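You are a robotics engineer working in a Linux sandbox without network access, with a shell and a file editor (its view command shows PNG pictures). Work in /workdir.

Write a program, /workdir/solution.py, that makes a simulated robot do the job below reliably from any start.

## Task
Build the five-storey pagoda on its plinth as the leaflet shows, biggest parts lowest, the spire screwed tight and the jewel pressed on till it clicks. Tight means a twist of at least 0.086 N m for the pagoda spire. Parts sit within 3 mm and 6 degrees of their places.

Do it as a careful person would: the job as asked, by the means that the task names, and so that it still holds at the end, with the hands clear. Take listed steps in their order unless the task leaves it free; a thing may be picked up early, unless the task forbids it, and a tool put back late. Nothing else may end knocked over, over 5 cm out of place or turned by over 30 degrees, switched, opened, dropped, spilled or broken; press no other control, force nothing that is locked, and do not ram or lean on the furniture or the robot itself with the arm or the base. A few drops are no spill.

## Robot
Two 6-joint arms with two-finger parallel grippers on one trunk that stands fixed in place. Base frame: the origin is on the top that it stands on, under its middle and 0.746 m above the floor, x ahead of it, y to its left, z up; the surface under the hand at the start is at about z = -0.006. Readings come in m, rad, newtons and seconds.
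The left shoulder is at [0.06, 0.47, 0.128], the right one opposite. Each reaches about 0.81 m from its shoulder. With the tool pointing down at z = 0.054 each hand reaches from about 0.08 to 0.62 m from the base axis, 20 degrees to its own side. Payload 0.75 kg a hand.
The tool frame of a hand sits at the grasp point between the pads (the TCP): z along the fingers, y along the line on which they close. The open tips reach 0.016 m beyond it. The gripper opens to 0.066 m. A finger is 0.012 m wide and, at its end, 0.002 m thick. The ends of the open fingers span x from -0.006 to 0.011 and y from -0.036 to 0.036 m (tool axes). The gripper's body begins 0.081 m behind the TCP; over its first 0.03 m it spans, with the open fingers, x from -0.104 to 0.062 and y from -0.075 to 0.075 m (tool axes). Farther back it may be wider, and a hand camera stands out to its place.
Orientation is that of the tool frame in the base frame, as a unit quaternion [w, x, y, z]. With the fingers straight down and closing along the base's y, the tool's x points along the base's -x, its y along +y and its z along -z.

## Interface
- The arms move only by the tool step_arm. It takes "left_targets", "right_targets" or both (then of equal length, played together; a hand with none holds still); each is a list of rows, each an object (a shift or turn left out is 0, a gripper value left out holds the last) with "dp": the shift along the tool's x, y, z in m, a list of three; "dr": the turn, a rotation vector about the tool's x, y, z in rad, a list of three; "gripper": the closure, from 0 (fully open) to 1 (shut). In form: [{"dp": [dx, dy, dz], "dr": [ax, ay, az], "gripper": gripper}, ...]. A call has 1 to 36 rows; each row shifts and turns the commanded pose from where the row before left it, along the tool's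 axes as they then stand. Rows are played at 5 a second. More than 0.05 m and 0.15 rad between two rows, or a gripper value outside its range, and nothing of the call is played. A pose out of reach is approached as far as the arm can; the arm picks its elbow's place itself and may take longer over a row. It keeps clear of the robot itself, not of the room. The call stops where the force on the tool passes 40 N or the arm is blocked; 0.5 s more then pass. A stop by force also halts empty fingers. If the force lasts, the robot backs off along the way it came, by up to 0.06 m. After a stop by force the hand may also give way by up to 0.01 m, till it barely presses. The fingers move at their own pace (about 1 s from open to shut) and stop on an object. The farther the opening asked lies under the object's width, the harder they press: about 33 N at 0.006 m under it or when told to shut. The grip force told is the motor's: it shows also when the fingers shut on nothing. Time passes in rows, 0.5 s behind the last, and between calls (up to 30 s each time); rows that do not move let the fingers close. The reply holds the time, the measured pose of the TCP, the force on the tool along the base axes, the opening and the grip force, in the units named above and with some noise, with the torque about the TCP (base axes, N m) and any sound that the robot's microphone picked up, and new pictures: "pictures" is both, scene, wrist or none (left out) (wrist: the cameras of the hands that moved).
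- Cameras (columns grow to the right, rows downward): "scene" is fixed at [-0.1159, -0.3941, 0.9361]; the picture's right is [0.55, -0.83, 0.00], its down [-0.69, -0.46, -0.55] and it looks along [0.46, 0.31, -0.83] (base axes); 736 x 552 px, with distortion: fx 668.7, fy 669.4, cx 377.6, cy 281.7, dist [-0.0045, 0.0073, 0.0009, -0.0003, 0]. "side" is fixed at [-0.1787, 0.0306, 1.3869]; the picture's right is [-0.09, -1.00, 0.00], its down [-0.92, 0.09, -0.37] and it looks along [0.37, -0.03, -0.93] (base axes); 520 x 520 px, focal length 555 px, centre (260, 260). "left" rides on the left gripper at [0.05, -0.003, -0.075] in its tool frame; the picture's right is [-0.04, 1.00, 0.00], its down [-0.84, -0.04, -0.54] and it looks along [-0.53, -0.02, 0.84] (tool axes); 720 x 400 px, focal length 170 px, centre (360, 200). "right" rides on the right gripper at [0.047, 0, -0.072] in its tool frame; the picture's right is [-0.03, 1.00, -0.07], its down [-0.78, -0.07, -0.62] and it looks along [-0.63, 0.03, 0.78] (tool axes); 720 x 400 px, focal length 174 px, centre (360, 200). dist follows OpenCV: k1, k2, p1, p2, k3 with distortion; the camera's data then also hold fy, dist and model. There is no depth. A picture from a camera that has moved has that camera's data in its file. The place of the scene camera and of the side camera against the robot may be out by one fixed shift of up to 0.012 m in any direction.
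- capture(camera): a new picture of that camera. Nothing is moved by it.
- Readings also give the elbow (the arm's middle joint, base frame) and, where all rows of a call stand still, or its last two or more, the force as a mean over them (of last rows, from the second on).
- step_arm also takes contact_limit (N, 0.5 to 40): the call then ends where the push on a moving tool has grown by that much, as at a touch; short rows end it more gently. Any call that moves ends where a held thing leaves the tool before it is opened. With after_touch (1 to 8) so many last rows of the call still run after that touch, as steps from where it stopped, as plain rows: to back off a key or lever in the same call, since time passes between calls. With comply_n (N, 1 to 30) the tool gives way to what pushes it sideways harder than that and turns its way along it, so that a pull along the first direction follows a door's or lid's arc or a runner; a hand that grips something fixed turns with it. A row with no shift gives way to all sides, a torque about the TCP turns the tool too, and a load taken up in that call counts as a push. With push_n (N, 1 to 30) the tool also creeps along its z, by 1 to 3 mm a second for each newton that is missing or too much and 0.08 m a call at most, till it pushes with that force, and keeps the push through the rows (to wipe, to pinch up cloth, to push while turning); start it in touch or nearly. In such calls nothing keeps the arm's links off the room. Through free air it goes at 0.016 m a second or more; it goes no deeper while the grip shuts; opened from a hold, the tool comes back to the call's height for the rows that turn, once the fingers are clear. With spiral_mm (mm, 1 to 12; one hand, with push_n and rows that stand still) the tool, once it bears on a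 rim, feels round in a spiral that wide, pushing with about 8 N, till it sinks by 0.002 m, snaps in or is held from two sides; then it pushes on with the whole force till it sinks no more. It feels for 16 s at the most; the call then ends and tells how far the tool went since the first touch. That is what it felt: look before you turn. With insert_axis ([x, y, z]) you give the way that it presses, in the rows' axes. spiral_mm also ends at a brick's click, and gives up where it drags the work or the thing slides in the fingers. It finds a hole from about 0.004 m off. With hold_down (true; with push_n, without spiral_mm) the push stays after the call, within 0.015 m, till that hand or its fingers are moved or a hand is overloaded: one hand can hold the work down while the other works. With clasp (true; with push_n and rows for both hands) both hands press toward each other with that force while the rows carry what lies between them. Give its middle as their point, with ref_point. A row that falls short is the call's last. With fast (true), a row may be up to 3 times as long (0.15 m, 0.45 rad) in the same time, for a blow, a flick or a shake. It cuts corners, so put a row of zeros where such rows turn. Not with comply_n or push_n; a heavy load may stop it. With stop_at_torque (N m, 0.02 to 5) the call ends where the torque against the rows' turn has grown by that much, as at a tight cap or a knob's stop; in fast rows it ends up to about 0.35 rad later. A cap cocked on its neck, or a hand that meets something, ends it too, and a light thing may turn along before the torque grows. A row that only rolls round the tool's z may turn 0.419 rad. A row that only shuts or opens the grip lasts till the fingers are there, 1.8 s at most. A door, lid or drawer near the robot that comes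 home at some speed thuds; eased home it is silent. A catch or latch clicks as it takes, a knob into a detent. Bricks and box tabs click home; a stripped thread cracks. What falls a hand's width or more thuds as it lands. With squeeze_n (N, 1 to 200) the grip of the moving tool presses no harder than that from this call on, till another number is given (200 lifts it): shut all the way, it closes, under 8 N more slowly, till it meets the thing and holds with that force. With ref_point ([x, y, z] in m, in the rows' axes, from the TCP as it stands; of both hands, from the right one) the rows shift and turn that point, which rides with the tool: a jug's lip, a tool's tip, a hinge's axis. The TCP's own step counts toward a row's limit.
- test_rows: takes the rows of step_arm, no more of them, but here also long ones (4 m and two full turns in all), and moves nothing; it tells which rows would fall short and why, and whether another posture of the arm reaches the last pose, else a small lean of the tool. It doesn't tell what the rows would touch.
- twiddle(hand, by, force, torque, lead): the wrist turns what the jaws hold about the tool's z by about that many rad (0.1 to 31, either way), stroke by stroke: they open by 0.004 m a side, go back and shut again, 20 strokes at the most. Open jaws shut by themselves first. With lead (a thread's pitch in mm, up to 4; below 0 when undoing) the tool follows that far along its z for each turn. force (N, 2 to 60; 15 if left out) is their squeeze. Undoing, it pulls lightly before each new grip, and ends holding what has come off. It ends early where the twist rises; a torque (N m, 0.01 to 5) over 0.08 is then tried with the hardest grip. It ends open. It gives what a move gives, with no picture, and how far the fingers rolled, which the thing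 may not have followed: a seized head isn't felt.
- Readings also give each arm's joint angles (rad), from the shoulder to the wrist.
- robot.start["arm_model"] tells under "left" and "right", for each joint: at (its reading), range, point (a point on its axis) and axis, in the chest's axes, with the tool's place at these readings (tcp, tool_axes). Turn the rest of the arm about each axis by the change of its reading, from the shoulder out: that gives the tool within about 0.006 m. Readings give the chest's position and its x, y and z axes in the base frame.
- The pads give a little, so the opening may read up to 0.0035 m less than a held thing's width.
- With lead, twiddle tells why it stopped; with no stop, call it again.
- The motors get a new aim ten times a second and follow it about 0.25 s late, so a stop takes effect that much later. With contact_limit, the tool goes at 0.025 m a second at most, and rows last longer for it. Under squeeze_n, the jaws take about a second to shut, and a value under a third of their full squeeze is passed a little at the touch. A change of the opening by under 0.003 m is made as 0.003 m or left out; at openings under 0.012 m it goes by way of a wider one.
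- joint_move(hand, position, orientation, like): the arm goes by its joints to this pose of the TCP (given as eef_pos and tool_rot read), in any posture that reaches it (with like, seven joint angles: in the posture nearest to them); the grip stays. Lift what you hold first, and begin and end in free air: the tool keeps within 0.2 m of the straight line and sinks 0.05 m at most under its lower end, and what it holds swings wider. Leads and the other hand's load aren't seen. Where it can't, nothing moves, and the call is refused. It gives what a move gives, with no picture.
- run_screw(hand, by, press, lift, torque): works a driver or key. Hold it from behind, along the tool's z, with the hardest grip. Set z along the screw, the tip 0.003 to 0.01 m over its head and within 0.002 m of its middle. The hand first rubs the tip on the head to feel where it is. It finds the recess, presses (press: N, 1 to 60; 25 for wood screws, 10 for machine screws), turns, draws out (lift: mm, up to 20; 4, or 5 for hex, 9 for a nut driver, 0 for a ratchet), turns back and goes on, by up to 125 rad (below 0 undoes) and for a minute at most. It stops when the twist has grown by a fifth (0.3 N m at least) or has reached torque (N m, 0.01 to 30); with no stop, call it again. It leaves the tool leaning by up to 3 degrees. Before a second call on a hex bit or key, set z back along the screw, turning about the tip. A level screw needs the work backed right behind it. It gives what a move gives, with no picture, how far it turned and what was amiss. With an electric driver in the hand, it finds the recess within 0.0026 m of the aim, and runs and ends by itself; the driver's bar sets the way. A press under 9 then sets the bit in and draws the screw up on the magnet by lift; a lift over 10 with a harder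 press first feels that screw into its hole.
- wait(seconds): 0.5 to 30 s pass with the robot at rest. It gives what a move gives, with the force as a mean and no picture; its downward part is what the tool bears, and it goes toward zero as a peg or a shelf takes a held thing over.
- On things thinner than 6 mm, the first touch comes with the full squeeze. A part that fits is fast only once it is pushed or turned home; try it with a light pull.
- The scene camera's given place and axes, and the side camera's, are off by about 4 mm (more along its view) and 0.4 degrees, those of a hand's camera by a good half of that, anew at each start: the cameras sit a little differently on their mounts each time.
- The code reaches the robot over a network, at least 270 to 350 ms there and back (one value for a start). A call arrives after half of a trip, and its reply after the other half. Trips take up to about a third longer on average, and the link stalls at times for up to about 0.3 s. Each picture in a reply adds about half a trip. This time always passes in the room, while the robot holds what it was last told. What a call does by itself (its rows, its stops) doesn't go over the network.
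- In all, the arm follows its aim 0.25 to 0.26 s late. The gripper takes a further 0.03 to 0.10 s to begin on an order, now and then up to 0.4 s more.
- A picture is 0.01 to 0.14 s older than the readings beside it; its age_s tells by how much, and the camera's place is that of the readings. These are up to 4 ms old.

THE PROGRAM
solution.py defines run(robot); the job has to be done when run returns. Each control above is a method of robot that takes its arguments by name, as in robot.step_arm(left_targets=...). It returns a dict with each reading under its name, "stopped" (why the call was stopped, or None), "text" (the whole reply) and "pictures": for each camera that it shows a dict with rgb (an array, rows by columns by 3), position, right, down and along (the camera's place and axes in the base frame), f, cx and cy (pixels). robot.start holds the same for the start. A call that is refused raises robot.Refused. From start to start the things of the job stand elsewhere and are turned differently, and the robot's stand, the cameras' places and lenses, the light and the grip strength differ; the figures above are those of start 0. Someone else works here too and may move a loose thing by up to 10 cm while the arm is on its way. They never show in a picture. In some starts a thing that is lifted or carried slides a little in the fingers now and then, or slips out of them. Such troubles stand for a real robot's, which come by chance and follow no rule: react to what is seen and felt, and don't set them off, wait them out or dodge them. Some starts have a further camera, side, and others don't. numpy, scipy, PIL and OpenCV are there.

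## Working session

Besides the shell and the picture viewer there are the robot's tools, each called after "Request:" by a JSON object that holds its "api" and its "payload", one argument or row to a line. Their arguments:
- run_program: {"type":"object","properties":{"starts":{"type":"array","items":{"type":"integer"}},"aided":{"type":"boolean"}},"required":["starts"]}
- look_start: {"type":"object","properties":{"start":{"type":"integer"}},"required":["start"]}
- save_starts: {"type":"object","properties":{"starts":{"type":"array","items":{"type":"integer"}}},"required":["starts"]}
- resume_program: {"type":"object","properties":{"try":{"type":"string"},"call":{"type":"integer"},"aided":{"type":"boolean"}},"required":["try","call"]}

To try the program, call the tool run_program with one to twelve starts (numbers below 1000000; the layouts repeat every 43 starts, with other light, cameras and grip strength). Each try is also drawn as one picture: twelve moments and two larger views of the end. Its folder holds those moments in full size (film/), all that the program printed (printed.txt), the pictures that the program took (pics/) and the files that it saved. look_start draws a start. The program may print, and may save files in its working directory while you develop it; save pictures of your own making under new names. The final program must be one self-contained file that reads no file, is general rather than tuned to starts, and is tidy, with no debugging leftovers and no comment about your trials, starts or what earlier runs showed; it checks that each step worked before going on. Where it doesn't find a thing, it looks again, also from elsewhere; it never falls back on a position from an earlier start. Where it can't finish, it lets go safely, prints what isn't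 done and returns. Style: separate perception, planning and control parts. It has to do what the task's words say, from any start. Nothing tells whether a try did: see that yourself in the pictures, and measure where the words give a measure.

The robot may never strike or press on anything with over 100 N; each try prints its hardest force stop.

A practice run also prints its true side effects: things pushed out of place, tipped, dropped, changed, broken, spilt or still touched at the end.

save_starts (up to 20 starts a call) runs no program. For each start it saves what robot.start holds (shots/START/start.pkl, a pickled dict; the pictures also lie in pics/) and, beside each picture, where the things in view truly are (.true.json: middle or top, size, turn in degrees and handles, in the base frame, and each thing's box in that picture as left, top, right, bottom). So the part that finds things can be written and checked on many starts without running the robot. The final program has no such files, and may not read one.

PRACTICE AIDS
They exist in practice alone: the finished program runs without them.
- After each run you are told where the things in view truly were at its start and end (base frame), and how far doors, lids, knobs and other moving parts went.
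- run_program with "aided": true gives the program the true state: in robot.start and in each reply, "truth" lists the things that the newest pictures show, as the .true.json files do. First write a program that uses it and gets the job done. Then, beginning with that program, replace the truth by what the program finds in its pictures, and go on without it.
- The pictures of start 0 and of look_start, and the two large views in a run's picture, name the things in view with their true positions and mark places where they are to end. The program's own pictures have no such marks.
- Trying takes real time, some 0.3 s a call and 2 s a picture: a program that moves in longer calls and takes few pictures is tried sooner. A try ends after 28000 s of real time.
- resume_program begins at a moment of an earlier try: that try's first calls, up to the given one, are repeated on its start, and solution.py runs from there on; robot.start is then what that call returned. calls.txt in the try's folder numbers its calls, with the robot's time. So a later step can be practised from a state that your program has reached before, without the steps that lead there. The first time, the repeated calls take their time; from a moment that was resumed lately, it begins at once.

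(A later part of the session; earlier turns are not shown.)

```bash
cd /workdir && cat src/00_geometry.py src/10_shapes.py src/20_vision.py
```

```text
"""Builds the five-storey model pagoda with two arms.

Perception fits 3D models of the parts to the hand cameras' pictures and keeps one Kalman filter over
the parts' poses, their common scale and the arms' reading errors. Planning picks grips, regrips and
paths. Control drives the soft joints, and the job ties the steps together and checks each of them.
Lengths are in metres unless a name or a comment says millimetres.
"""
import functools
import itertools
from collections import namedtuple

import cv2
import numpy as np
from scipy.ndimage import binary_erosion, gaussian_filter, maximum_filter
from scipy.spatial import ConvexHull
from scipy.spatial.transform import Rotation

# ======================================================================================================
# Geometry
# ======================================================================================================

MM = 0.001
DEG = np.pi / 180
X, Y, Z = np.eye(3)
HANDS = ("left", "right")
norm = np.linalg.norm


def turn(vector):
    return cv2.Rodrigues(np.asarray(vector, float))[0]


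def turn_vector(matrix):
    return Rotation.from_matrix(matrix).as_rotvec()


def frame(rotation=None, place=(0, 0, 0)):
    pose = np.eye(4)
    pose[:3, 3] = place
    if rotation is not None:
        pose[:3, :3] = rotation
    return pose


def frame_of_axes(axes, place):
    u, _, vt = np.linalg.svd(np.transpose(axes))
    return frame(u @ vt, place)


def shift(vector):
    return frame(None, vector)


def spin(vector):
    return frame(turn(vector))


def inverse(pose):
    return frame(pose[:3, :3].T, -pose[:3, :3].T @ pose[:3, 3])


def apply(pose, points):
    return points @ pose[:3, :3].T + pose[:3, 3]


def twist(step):
    """The pose given by a shift and a rotation vector."""
    return frame(turn(step[3:]), step[:3])


def untwist(pose):
    return np.r_[pose[:3, 3], turn_vector(pose[:3, :3])]


def cross(a, b):
    return a[..., [1, 2, 0]] * b[..., [2, 0, 1]] - a[..., [2, 0, 1]] * b[..., [1, 2, 0]]


def adjoint(pose):
    """Takes a small twist from the axes of a pose to those of its parent."""
    matrix = np.zeros((6, 6))
    matrix[:3, :3] = matrix[3:, 3:] = pose[:3, :3]
    matrix[:3, 3:] = cross(pose[:3, 3], pose[:3, :3].T).T
    return matrix


def between(start, end, share):
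    step = untwist(inverse(start) @ end)
    return start @ twist(step * share)


def unit(vector):
    return vector / (norm(vector, axis=-1, keepdims=True) + 1e-12)


def heading(vector):
    return np.arctan2(vector[1], vector[0])


def angle(a, b):
    return np.arccos(np.clip(unit(a) @ unit(b), -1, 1))


def wrap(value, period=2 * np.pi):
    return (value + period / 2) % period - period / 2


def swing(a, b):
    """The least rotation that takes direction a to direction b."""
    return turn(unit(cross(a, b)) * angle(a, b))


def spread(shift_mm, turn_deg):
    """Covariance of a twist from its standard deviations, each one number or three."""
    return np.diag(np.r_[np.ones(3) * shift_mm * MM, np.ones(3) * turn_deg * DEG] ** 2)
# ======================================================================================================
# The kit: shapes at their nominal size, z up, origin in the middle of the foot
# ======================================================================================================

RED, WOOD, STONE, TILE, BRASS, STEEL, HOLE, PAPER, FINGER, ROBOT, ROOM = range(11)


class Shape:
    """A union of convex pieces, each given as (corners in mm, material)."""

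    def __init__(self, pieces, traced=lambda ends, material: True):
        planes, edges, faces, self.firsts, self.corners = [], [], [], [], []
        self.materials = np.array([material for _, material in pieces])
        for corners, material in pieces:
            corners = np.array(corners, float) * MM
            hull = ConvexHull(corners)
            _, first, face = np.unique(hull.equations[:, :3].round(4) + 0.0, axis=0,
                                       return_index=True, return_inverse=True)
            for i, k in np.argwhere(face[:, None] < face[hull.neighbors]):
                ends = corners[np.delete(hull.simplices[i], k)]
                if traced(ends, material):
                    edges.append([*ends, corners.mean(0)])
                    faces.append([len(planes) + face[i], len(planes) + face[hull.neighbors[i, k]], material])
            self.firsts.append(len(planes))
            self.corners.append(corners)
            planes.extend(hull.equations[first])
        self.planes = np.array(planes)
        self.edges, self.faces = np.reshape(edges, (-1, 3, 3)), np.reshape(faces, (-1, 3)).astype(int)
        self.points = np.vstack(self.corners)
        self.middle = (self.points.min(0) + self.points.max(0)) / 2
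        self.radius = norm(self.points - self.middle, axis=1).max()

    def hit(self, origin, rays):
        """Depth and material of each ray's first hit; infinite depth where it misses."""
        slope = rays @ self.planes[:, :3].T + 1e-12
        depth = -(self.planes[:, :3] @ origin + self.planes[:, 3]) / slope
        entry = np.maximum.reduceat(np.where(slope < 0, depth, -np.inf), self.firsts, axis=1)
        leave = np.minimum.reduceat(np.where(slope > 0, depth, np.inf), self.firsts, axis=1)
        entry = np.where((entry < leave) & (entry > 0), entry, np.inf)
        return entry.min(1), self.materials[entry.argmin(1)]

    def distance(self, points):
        """Roughly how far each point lies outside; negative inside."""
        heights = points @ self.planes[:, :3].T + self.planes[:, 3]
        return np.maximum.reduceat(heights, self.firsts, axis=1).min(1)


def square(*levels):
    """Corners of a square solid from (width, height) levels."""
    return [(x * w / 2, y * w / 2, z) for w, z in levels for x in (-1, 1) for y in (-1, 1)]


def lathe(*levels, sides=16):
    """Corners of a round solid from (diameter, height) levels."""
    angles = np.arange(sides) * 2 * np.pi / sides
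    grow = 1 / (1 + np.cos(np.pi / sides))
    return [(grow * d * np.cos(a), grow * d * np.sin(a), z) for d, z in levels for a in angles]


def box(*ranges):
    return list(itertools.product(*ranges))


class Part:
    """One piece of the kit. `seat` is the height at which the next piece sits on it, `hold` the
    (width, lowest, highest) of the stretch that the fingers take, `bulk` a plain body for clearances."""

    def __init__(self, name, kind, shape, bulk, seat, hold):
        self.name, self.kind, self.shape = name, kind, shape
        self.bulk = Shape([(corners, ROOM) for corners in bulk])
        self.seat = seat * MM
        self.hold_width, self.hold_low, self.hold_high = np.array(hold) * MM
        self.width = 2 * shape.points[:, 0].max()
        self.height = shape.points[:, 2].max()
        self.round = kind in ("spire", "jewel")


def make_plinth():
    steps = [square((120, 0), (120, 10)), square((97.4, 10), (97.4, 19))]
    peg = square((27.2, 19), (27.2, 26.1), (23.4, 28.7))
    shape = Shape([(steps[0], STONE), (steps[1], STONE), (peg, WOOD)])
    return Part("plinth", "plinth", shape, steps + [peg], 19, (27.2, 19, 26))


def make_storey(rank, size):
    width, height, peg_width = 53.5 - 5.57 * rank, 20.1 if rank else 27.8, 24.23 - 3.25 * rank
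    top = height + (27.4 if rank < 4 else 17.4)
    body = square((width, 0), (width, height))
    peg = square((peg_width, height), (peg_width, top - 2.6), (peg_width - 3.8, top))
    pieces = [(body, RED), (peg, WOOD)]
    if rank == 4:
        pieces.append((lathe((4.8, top), (4.8, 50.2), sides=8), STEEL))
    return Part(f"{size} storey", "storey", Shape(pieces), [corners for corners, _ in pieces],
                height, (peg_width, height, top - 2.6))


def make_roof(rank, size):
    eave, collar = 59.6 - 4.625 * rank, (51.9, 46.3, 40.8, 35.3, 26.2)[rank]
    hole = 24.57 - 3.24 * rank
    balcony = square((collar, 11.3), (collar, 18.55))
    pieces = [(balcony, RED), (square((hole, 18.5), (hole, 18.6)), HOLE)]
    marks = (-1, -0.75, -0.4, 0.4, 0.75, 1)
    for side, span in itertools.product(range(4), zip(marks, marks[1:])):
        wedge = [(r, r * u, z) for u in span for r, z in
                 ((eave, 3.7 * abs(u) ** 3), (eave, 2.9 + 3.7 * abs(u) ** 3), (collar / 2, 1), (collar / 2, 10.6))]
        pieces.append((np.array(wedge) @ turn(Z * side * np.pi / 2), TILE))

    def on_rim(ends, material):
        return material != TILE or np.abs(ends[:, :2]).max(1).min() > 0.99 * eave * MM

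    skirt = square((2 * eave, 0), (2 * eave, 4), (collar, 11))
    return Part(f"{size} roof", "roof", Shape(pieces, on_rim), [skirt, balcony], 18.55, (collar, 11.65, 18.55))


def make_spire():
    pieces = [lathe((20, 0), (20, 11.3), (12.5, 15.2)), lathe((4.7, 15), (4.7, 67), (3, 68.4), sides=8)]
    for ring in range(9):
        diameter, low = 17.1 - 0.55 * ring, 19.8 + 4.535 * ring
        pieces.append(lathe((diameter, low), (diameter, low + 2.1)))
    pieces.append(lathe((10.9, 59.9), (10.9, 61.7)))
    bulk = lathe((20, 0), (20, 11), (12, 61.7), (4, 68.4), sides=8)
    return Part("spire", "spire", Shape([(piece, BRASS) for piece in pieces]), [bulk], 61.7, (17, 19, 58))


def make_jewel():
    levels = (10.5, 0), (12.4, 3), (12.7, 7), (12.4, 11), (9.4, 14), (0.8, 18.3)
    return Part("jewel", "jewel", Shape([(lathe(*levels), BRASS)]), [lathe(*levels, sides=8)], 18, (12.7, 3, 11))


SIZES = ("biggest", "big", "medium", "small", "smallest")
PLINTH, SPIRE, JEWEL = make_plinth(), make_spire(), make_jewel()
STOREYS = [make_storey(*entry) for entry in enumerate(SIZES)]
ROOFS = [make_roof(*entry) for entry in enumerate(SIZES)]
PARTS = [PLINTH, *itertools.chain(*zip(STOREYS, ROOFS)), SPIRE, JEWEL]  # in the leaflet's order


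@functools.lru_cache(maxsize=8)
def make_fingers(gap):
    """Both fingers in the axes of the tool: the pointed blades and, roughly, the brackets behind them."""
    waist = box((-17.8,), (4.7, 17.2), (-30,)) + box((18.1,), (4.7, 22.45), (-30,))
    blade = box((-0.95, 8.86), (0, 1.66), (16.5,)) + waist
    root = waist + box((-25,), (6.7, 24), (-50,)) + box((21,), (6, 29), (-44,))
    bracket = box((-25, 23), (6, 40), (-85, -43)) + box((27,), (6, 40), (-62, -49))
    return Shape([((corners + Y * gap / MM / 2) * [1, side, 1], material) for side in (-1, 1)
                  for corners, material in ((blade, FINGER), (root, ROBOT), (bracket, ROBOT))],
                 lambda ends, material: ends[:, 2].max() > 0)


LEAFLET = Shape([(box((0, 193), (-210, 210), (0,)) + box((186, 193), (-210, 210), (265,)), PAPER)])
MAST = Shape([(lathe((85, 0), (85, 70), sides=8), ROBOT),
              (lathe((50, 70), sides=8) + box((-140, -60), (-25, 25), (500,)), ROBOT)])
ARM_FOOT = Shape([(box((-200, 102), (-102, 102), (-6, 0)), ROBOT), (lathe((125, 0), (125, 150), sides=8), ROBOT)])
# ======================================================================================================
# Perception: pictures, colours and the fit of a shape's outline to a picture
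# ======================================================================================================

Outline = namedtuple("Outline", "points normals inside outside")
Fit = namedtuple("Fit", "pose information pull quality count")


def soft(value):
    return 1 / (1 + np.exp(-np.clip(value, -20, 20)))


def warmth_of(colours):
    return np.log(colours + 8) @ np.float32([0.5, 0.5, -1])


def likeness(colours, ground_warmth):
    """How well white-balanced colours suit each material, from 0 to 1, along a new last axis.
    Brass is told by being warmer than the ground behind it."""
    r, g, b = np.moveaxis(np.log(colours + 8), -1, 0)
    tint, warmth = np.abs(r - g) + np.abs(g - b), warmth_of(colours)
    red = soft((r - g - 0.38) * 18) * soft((r - 2 * g + b + 0.05) * 12)
    black = soft((4.4 - np.maximum(r, b)) * 7)
    by_material = {
        RED: red,
        WOOD: soft((warmth - 0.14) * 25) * soft((0.33 - r + g) * 16) * soft((g - 4.1) * 6),
        STONE: soft((0.16 - tint) * 35) * soft((g - 4.2) * 8),
        TILE: soft((0.04 - warmth) * 25) * soft((4.78 - g) * 5),
        BRASS: soft((warmth - ground_warmth - 0.16) * 18) * (1 - red),
        STEEL: soft((0.25 - tint) * 16),
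        HOLE: soft((4.6 - r) * 4),
        PAPER: soft((0.16 - tint) * 35) * soft((g - 4.4) * 10),
        FINGER: black * soft((0.5 - tint) * 10),
        ROBOT: black,
        ROOM: soft((np.maximum(r, b) - 3.7) * 8),
    }
    return np.stack([by_material[material] for material in range(ROOM + 1)], -1)


class Picture:
    """A pinhole picture. Poses handed to it are in its camera's axes and may hold a scale."""

    def __init__(self, shot, gains=1.0, table_warmth=0.5):
        self.rgb = shot["rgb"].astype(np.float32) * np.float32(gains)
        self.table_warmth = table_warmth
        self.focal = shot["f"]
        self.centre = np.array([shot["cx"], shot["cy"]]) - 0.5
        self.size = np.array(self.rgb.shape[1::-1])

    def suits(self):
        suits = likeness(self.rgb, self.table_warmth)
        suits[..., BRASS] = np.maximum(suits[..., BRASS], 0.4 * suits[..., WOOD])  # its highlights are pale
        return suits

    def suits_at(self, pixels, materials):
        columns, rows = np.moveaxis(np.clip(pixels + 0.5, 0, self.size - 1).astype(int), -1, 0)
        return self.suits[rows, columns, materials]

    def project(self, points):
        return self.centre + self.focal * points[..., :2] / np.maximum(points[..., 2:], 1e-3)

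    def rays(self, pixels):
        pixels = np.atleast_2d(pixels)
        return np.c_[(pixels - self.centre) / self.focal, np.ones(len(pixels))]

    def contains(self, pixels, margin=0):
        return ((pixels > margin) & (pixels < self.size - 1 - margin)).all(-1)

    def colours(self, pixels):
        pixels = pixels.astype(np.float32)
        return cv2.remap(self.rgb, pixels[..., 0], pixels[..., 1], cv2.INTER_LINEAR,
                         borderMode=cv2.BORDER_REPLICATE)

    def cast(self, things, pixels):
        """Depth and material that each pixel would show of the (shape, pose) things."""
        rays = self.rays(pixels)
        ways = unit(rays)
        depth, material = np.full(len(rays), np.inf), np.full(len(rays), ROOM)
        for shape, pose in things:
            middle = apply(pose, shape.middle)
            near = np.flatnonzero(middle @ middle - (ways @ middle) ** 2 < (1.15 * shape.radius) ** 2)
            if len(near):
                back = np.linalg.inv(pose)
                found, made_of = shape.hit(back[:3, 3], rays[near] @ back[:3, :3].T)
                closer = found < depth[near]
                depth[near[closer]], material[near[closer]] = found[closer], made_of[closer]
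        return depth, material

    def outline(self, shape, pose, others, spacing=2.0):
        """Points on the visible borders between the shape's materials and whatever lies behind them."""
        facing = shape.planes[:, :3] @ np.linalg.inv(pose)[:3, 3] + shape.planes[:, 3] > 0
        edges = apply(pose, shape.edges)
        chosen = np.flatnonzero((facing[shape.faces[:, 0]] != facing[shape.faces[:, 1]])
                                & (edges[:, :2, 2].min(1) > 0.008))
        first, last, inner = np.moveaxis(edges[chosen], 1, 0)
        run = self.project(last) - self.project(first)
        normals = unit(run[:, ::-1] * [1, -1])
        inward = self.project(0.99 * first + 0.01 * inner) - self.project(first)
        normals *= -np.sign((normals * inward).sum(1))[:, None]
        lengths = np.minimum(norm(run, axis=1), 40 * spacing)
        marks = np.arange(spacing / 2, lengths.sum(), spacing)
        edge = np.searchsorted(np.cumsum(lengths), marks)
        share = ((np.cumsum(lengths)[edge] - marks) / lengths[edge])[:, None]
        points = shape.edges[chosen[edge], 0] * share + shape.edges[chosen[edge], 1] * (1 - share)
        placed = apply(pose, points)
        shown = self.contains(self.project(placed), 3)
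        points, placed, edge = points[shown], placed[shown], edge[shown]
        normals, inside = normals[edge], shape.faces[chosen[edge], 2]
        probes = self.project(placed) + np.array([-0.1, 0.1, -1.8, 1.8])[:, None, None] * normals
        depth, seen = (found.reshape(4, -1) for found in self.cast([(shape, pose), *others], probes.reshape(-1, 2)))
        clear = ((seen[0] == inside) & (seen[2] == inside) & (seen[1] != inside) & (seen[3] == seen[1])
                 & (seen[1] != ROBOT) & (depth[1] > placed[:, 2] - 0.002) & (depth[0] > placed[:, 2] - 0.006))
        return Outline(points[clear], normals[clear], inside[clear], seen[1, clear])

    def find_edges(self, pixels, outline, reach):
        """For each outline point: how far along its normal the real edge lies, and how sure that is."""
        steps = np.arange(-np.ceil(reach) - 3, np.ceil(reach) + 3.1, 0.5)
        along = outline.normals[:, None]
        colours = self.colours(pixels[:, None] + steps[:, None] * along)
        behind = colours[:, -3:].mean(1, keepdims=True)
        ground_warmth = np.clip(warmth_of(behind) * (1 - likeness(behind, 0)[..., RED]), 0.05, self.table_warmth)
        suits, rows = likeness(colours, ground_warmth), np.arange(len(pixels))
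        inside, outside = suits[rows, :, outline.inside], suits[rows, :, outline.outside]
        k, roots = np.arange(6, len(steps) - 6), np.sqrt(colours)
        score = (np.sqrt(norm(roots[:, k + 2] - roots[:, k - 2], axis=2))
                 * (inside[:, k - 3] + inside[:, k - 5]) / 2
                 * (1 - 0.4 * (inside[:, k + 3] + inside[:, k + 5])) * (0.1 + 0.9 * outside[:, k + 4]))
        best = (score * np.exp(-0.6 * (steps[k] / reach) ** 2)).argmax(1)
        offsets, window = steps[k[best]], np.arange(-2.5, 2.6, 0.5)
        for _ in range(2):
            colours = self.colours(pixels[:, None] + (offsets[:, None] + window)[..., None] * along)
            before = colours[:, :3].mean(1)
            change = colours[:, -3:].mean(1) - before
            contrast = norm(change, axis=1) + 1e-6
            passed = np.einsum("nkc,nc->nk", colours[:, 2:-2] - before[:, None], change) / contrast[:, None] ** 2
            offsets = offsets + np.clip((0.5 - passed.clip(-0.2, 1.2).mean(1)) * 3.5, -1.5, 1.5)
        return offsets, np.clip(score[rows, best] / 0.6, 0, 1) ** 2 * np.clip((contrast - 6) / 20, 0, 1)

    def fit(self, shape, start, doubt, others=(), scale=1.0, rounds=9):
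        """Moves a shape from the pose `start`, whose covariance is `doubt`, onto its edges in the picture.
        The edges' evidence on a twist from the fitted pose comes back as a Gaussian in information form."""
        sized, stiffness = np.diag([scale, scale, scale, 1]), np.linalg.inv(doubt)
        pose, reach, result = start, None, None
        spacing = np.clip(shape.radius * self.focal / norm(apply(start, shape.middle)) / 14, 0.7, 3)
        for _ in range(rounds):
            outline = self.outline(shape, pose @ sized, others, spacing)
            if len(outline.points) < 12:
                return None
            placed = apply(pose, outline.points * scale)
            lever = np.c_[outline.normals, -(outline.normals * placed[:, :2]).sum(1) / placed[:, 2]]
            lever = (lever * self.focal / placed[:, 2:]) @ pose[:3, :3]
            slopes = np.c_[lever, cross(outline.points * scale, lever)]
            if reach is None:
                reach = np.clip(2.5 * np.sqrt(((slopes @ doubt) * slopes).sum(1).mean()), 2, 12)
            offsets, sure = self.find_edges(self.project(placed), outline, reach)
            weights = sure / (1 + (offsets / (0.3 * reach)) ** 2) * spacing / (0.5 * reach) ** 2
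            weights *= np.where(outline.inside == TILE, 0.3, 1)  # eaves are easily taken for their shadows
            slopes = np.c_[slopes, np.ones(len(slopes))]  # blur widens or narrows an outline as a whole
            full, pull = slopes.T @ (slopes * weights[:, None]), slopes.T @ (weights * offsets)
            blur = full[:6, 6] / (full[6, 6] + 1 / 0.15 ** 2)
            information = full[:6, :6] - np.outer(blur, full[6, :6])
            pull = pull[:6] - blur * pull[6]
            step = np.linalg.solve(information + stiffness, pull + stiffness @ untwist(inverse(pose) @ start))
            pose, moved = pose @ twist(step), slopes[:, :6] @ step
            quality = np.mean((np.abs(offsets - moved) < 1) & (sure > 0.15))
            result = Fit(pose, information, pull - information @ step, quality, len(sure) * spacing)
            if reach <= 2 and np.abs(moved).mean() < 0.15:
                break
            reach = max(2, min(reach, max(0.6 * reach, 3 * np.abs(moved).mean())))
        return result
```

```bash
cd /workdir && cat src/25_arm.py src/30_estimate.py
```

```text
# ======================================================================================================
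# Perception: the arms' geometry and readings
# ======================================================================================================

JOINTS = [0, 1, 3, 4, 5, 6]  # the third of the seven reported angles is no joint on these arms


class Linkage:
    """Forward and inverse kinematics of one arm, as its motors read it. At zero it stands straight up."""

    AXES = np.array([Z, Y, Y, Z, Y, Z])

    def __init__(self, start, hand):
        model = start["arm_model"][hand]
        points = np.array([*np.array(model["point"])[JOINTS], model["tcp"]]) + start["chest position"]
        self.hand, self.limits = hand, np.array(model["range"])[JOINTS]
        self.signs = np.where(self.AXES[:, 2], np.sign(model["axis"][0][2]), 1)  # the arms count mirror-wise
        self.foot, self.shoulder = points[:2]
        self.links, rotation = np.empty((6, 3)), np.eye(3)
        for i, reading in enumerate(np.array(model["at"])[JOINTS] * self.signs):
            rotation = rotation @ turn(self.AXES[i] * reading)
            self.links[i] = (points[i + 1] - points[i]) @ rotation
        self.links[np.abs(self.links) < 2 * MM] = 0

    def chain(self, joints):
        """The tool's pose, and a point on and the direction of each joint's axis."""
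        rotation, place = np.eye(3), self.foot
        pivots, axes = np.empty((6, 3)), np.empty((6, 3))
        for i, vector in enumerate(self.AXES * joints[:, None]):
            pivots[i], axes[i] = place, rotation @ self.AXES[i]
            rotation = rotation @ turn(vector)
            place = place + rotation @ self.links[i]
        return frame(rotation, place), pivots, axes

    def forward(self, joints):
        return self.chain(joints)[0]

    def jacobian(self, joints):
        """The tool's pose, and its twist in its own axes for each joint."""
        pose, pivots, axes = self.chain(joints)
        back = pose[:3, :3]
        return pose, np.c_[cross(axes, pose[:3, 3] - pivots) @ back, axes @ back].T

    def solve(self, goal):
        """The joint angles, elbow up and wrist bent forward, that bring the tool to `goal`, or None."""
        upper, lower = norm(self.links[1]), self.links[2:4, 2].sum()
        wrist = goal[:3, 3] - goal[:3, 2] * self.links[4:, 2].sum() - self.shoulder
        cosine = (wrist @ wrist - upper ** 2 - lower ** 2) / (2 * upper * lower)
        if abs(cosine) > 1:
            return None
        bend, crank = np.arccos(cosine), angle(self.links[1], Z)
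        lean = angle(wrist, Z) - np.arctan2(lower * np.sin(bend), upper + lower * cosine)
        rest = (turn(Z * heading(wrist)) @ turn(Y * (lean + bend))).T @ goal[:3, :3]
        return np.array([heading(wrist), lean - crank, bend + crank, heading(rest[:, 2]),
                         angle(rest[:, 2], Z), np.arctan2(rest[2, 1], -rest[2, 0])])

    def read(self, reply):
        """Joint angles from a reply, refined by its more finely rounded tool position."""
        joints = np.array(reply[f"{self.hand}_joint angles"])[JOINTS] * self.signs
        told = frame(Rotation.from_quat(np.roll(reply[f"{self.hand}_tool_rot"], -1)).as_matrix(),
                     reply[f"{self.hand}_eef_pos"])
        pose, slopes = self.jacobian(joints)
        trust = np.array([3.0] * 3 + [0.4] * 3)
        slopes, miss = slopes * trust[:, None], untwist(inverse(pose) @ told) * trust
        return joints + np.linalg.solve(slopes.T @ slopes + np.eye(6), slopes.T @ miss)
# ======================================================================================================
# Perception: one filter over the kit's scale, the arms' reading errors and the parts' poses
# ======================================================================================================

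class Filter:
    """An extended Kalman filter over named vectors and poses. A pose's error is a twist in its own axes."""

    def __init__(self, sizes):
        ends = np.cumsum(list(sizes.values()))
        self.slots = {key: slice(end - size, end) for (key, size), end in zip(sizes.items(), ends)}
        self.values, self.cov = {}, np.zeros((ends[-1], ends[-1]))

    def select(self, key):
        return np.eye(len(self.cov))[self.slots[key]]

    def put(self, key, value, own, slopes=None):
        """Sets a quantity. Its error follows the others' by `slopes` and has the covariance `own` on top."""
        slot = self.slots[key]
        slopes = 0 * self.select(key) if slopes is None else slopes
        shared = slopes @ self.cov
        self.cov[slot], self.cov[:, slot] = shared, shared.T
        self.cov[slot, slot] = shared @ slopes.T + own
        self.values[key] = value

    def doubt(self, slopes):
        return slopes @ self.cov @ slopes.T

    def update(self, slopes, information, pull):
        gain = self.cov @ slopes.T @ np.linalg.inv(np.eye(len(pull)) + information @ self.doubt(slopes))
        step = gain @ pull
        self.cov = self.cov - gain @ information @ slopes @ self.cov
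        carry = np.eye(len(step))
        for key, value in self.values.items():
            slot = self.slots[key]
            if value.ndim == 2:
                self.values[key] = value @ twist(step[slot])
                carry[slot, slot] = adjoint(inverse(twist(step[slot])))
            else:
                self.values[key] = value + step[slot]
        self.cov = carry @ (self.cov + self.cov.T) @ carry.T / 2


class Estimate:
    """Where the hands, their cameras and the parts truly are."""

    ERRORS = {"offset": [0.02, 0.01, 0.015, 0.04, 0.03, 0.04], "base": [0.005] * 3 + [0.004, 0.004, 1e-4]}

    def __init__(self, start):
        sizes = {"scale": 1, **{part: 6 for part in PARTS}}
        for hand in HANDS:
            sizes.update({(hand, name): len(sd) for name, sd in self.ERRORS.items()})
            sizes.update({(hand, "mount"): 6, (hand, "play"): 6})
        self.filter = Filter(sizes)
        self.values = self.filter.values
        self.links = {hand: Linkage(start, hand) for hand in HANDS}
        self.joints, self.gaps, self.holders, self.tower = {}, {}, {}, []
        self.fixtures = {hand: (ARM_FOOT, shift(link.foot * [1, 1, 0])) for hand, link in self.links.items()}
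        self.fixtures["mast"] = MAST, np.eye(4)
        self.filter.put("scale", np.array([1.02]), np.array([[0.03 ** 2]]))
        self.read(start)
        for hand in HANDS:
            for name, sd in self.ERRORS.items():
                self.filter.put((hand, name), np.zeros(len(sd)), np.diag(sd) ** 2)
            shot = start["pictures"][hand]
            camera = frame_of_axes([shot["right"], shot["down"], shot["along"]], shot["position"])
            mount = inverse(self.links[hand].forward(self.joints[hand])) @ camera
            self.filter.put((hand, "mount"), mount, spread([1.5, 1.5, 3], 0.25))

    def read(self, reply):
        for hand in HANDS:
            joints = self.links[hand].read(reply)
            kept = np.exp(-2 * norm(joints - self.joints[hand])) if hand in self.joints else 0
            key = hand, "play"  # what the error model misses; it fades as the posture changes
            self.filter.put(key, kept * self.values.get(key, np.zeros(6)), (1 - kept ** 2) * spread(0.35, 0.12),
                            kept * self.filter.select(key))
            self.joints[hand], self.gaps[hand] = joints, reply[f"{hand}_finger_gap"]

    @property
    def scale(self):
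        return self.values["scale"][0]

    @property
    def sized(self):
        return np.diag([self.scale] * 3 + [1])

    @property
    def table(self):
        return self.values[PLINTH][2, 3] if PLINTH in self.values else 0.0

    def known(self):
        return [part for part in PARTS if part in self.values]

    def tool_and_slopes(self, hand, joints=None):
        joints, select = self.joints[hand] if joints is None else joints, self.filter.select
        pose, by_joint = self.links[hand].jacobian(joints + self.values[hand, "offset"])
        slopes = by_joint @ select((hand, "offset"))
        slopes += adjoint(inverse(pose)) @ select((hand, "base"))
        return (twist(self.values[hand, "base"]) @ pose @ twist(self.values[hand, "play"]),
                slopes + select((hand, "play")))

    def pose_and_slopes(self, key):
        """The pose in the base frame of a part or a camera mount, and how its error follows the state's."""
        own, slopes = self.values[key], self.filter.select(key)
        hand = self.holders.get(key) if key in PARTS else key[0]
        if hand is None:
            return own, slopes
        tool, tool_slopes = self.tool_and_slopes(hand)
        return tool @ own, slopes + adjoint(inverse(own)) @ tool_slopes

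    def tool(self, hand, joints=None):
        return self.tool_and_slopes(hand, joints)[0]

    def pose(self, key):
        return self.pose_and_slopes(key)[0]

    def middle(self, part):
        return apply(self.pose(part), part.shape.middle * self.scale)

    def camera(self, hand):
        return self.pose((hand, "mount"))

    def joints_for(self, hand, tool):
        """The readings at which the hand truly stands at `tool`, or None."""
        goal = inverse(twist(self.values[hand, "base"])) @ tool @ inverse(twist(self.values[hand, "play"]))
        true = self.links[hand].solve(goal)
        return None if true is None else true - self.values[hand, "offset"]

    def sighting(self, hand, part):
        """The pose in which a hand's camera should see a part, and how its error follows the state's."""
        camera, camera_slopes = self.pose_and_slopes((hand, "mount"))
        pose, slopes = self.pose_and_slopes(part)
        seen = inverse(camera) @ pose
        slopes = slopes - adjoint(inverse(seen)) @ camera_slopes
        slopes[:3] += inverse(seen)[:3, 3:] / self.scale @ self.filter.select("scale")
        return seen, slopes

    def weigh(self, fit, slopes, noise):
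        """Softens a fit's evidence by the noise of the shape models. Gives it with its surprise (chi squared)."""
        soften = np.linalg.inv(np.eye(6) + fit.information @ noise)
        information, pull = soften @ fit.information, soften @ fit.pull
        doubt = self.filter.doubt(slopes) + 1e-3 * noise
        tight, loose = (np.linalg.inv(information + np.linalg.inv(cov)) for cov in (doubt, doubt + spread(5, 10)))
        return information, pull, pull @ (loose - tight) @ pull

    def locate(self, part, pose):
        """Notes a newly found part. The plinth stands level on the table and begins the tower."""
        self.holders.pop(part, None)
        if part is PLINTH:
            level = frame(turn(Z * heading(pose[:, 0])), [*pose[:2, 3], self.table])
            self.filter.put(part, level, spread([50, 50, 10], [0.1, 0.1, 30]))
            self.tower = [part]
        else:
            self.filter.put(part, pose, spread(10, 15))

    def loosen(self, part, own):
        self.filter.put(part, self.values[part], own, self.filter.select(part))

    def unsettle(self, part):
        if part in self.tower:
            self.shake_tower(5)
        else:
            self.loosen(part, spread(10, 15))

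    def forget(self, part):
        self.holders.pop(part, None)
        self.values.pop(part, None)

    def attach(self, part, hand, in_hand, own):
        self.filter.put(part, in_hand, own)
        self.holders[part] = hand

    def release(self, part, own):
        pose, slopes = self.pose_and_slopes(part)
        self.holders.pop(part)
        self.filter.put(part, pose, own, slopes)

    def stack(self, part, relative, own):
        """Notes that a part now sits on the tower, at the pose `relative` to the part under it."""
        pose, slopes = self.pose_and_slopes(self.tower[-1])
        self.holders.pop(part, None)
        self.filter.put(part, pose @ relative, own, adjoint(inverse(relative)) @ slopes)
        self.tower.append(part)

    def shake_tower(self, force=1):
        """Allows for the tower having slid as a whole under a touch, and for the play in each of its joints."""
        for level, base in enumerate(self.tower):
            push = sum(self.filter.select(part).T @ adjoint(inverse(self.values[part]) @ self.values[base])
                       for part in self.tower[level:])
            own = spread([0.2, 0.2, 0.02], [0.03, 0.03, 0.5]) if level else spread([1, 1, 0.02], [0.01, 0.01, 1])
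            self.filter.cov += force ** 2 * push @ own @ push.T
```

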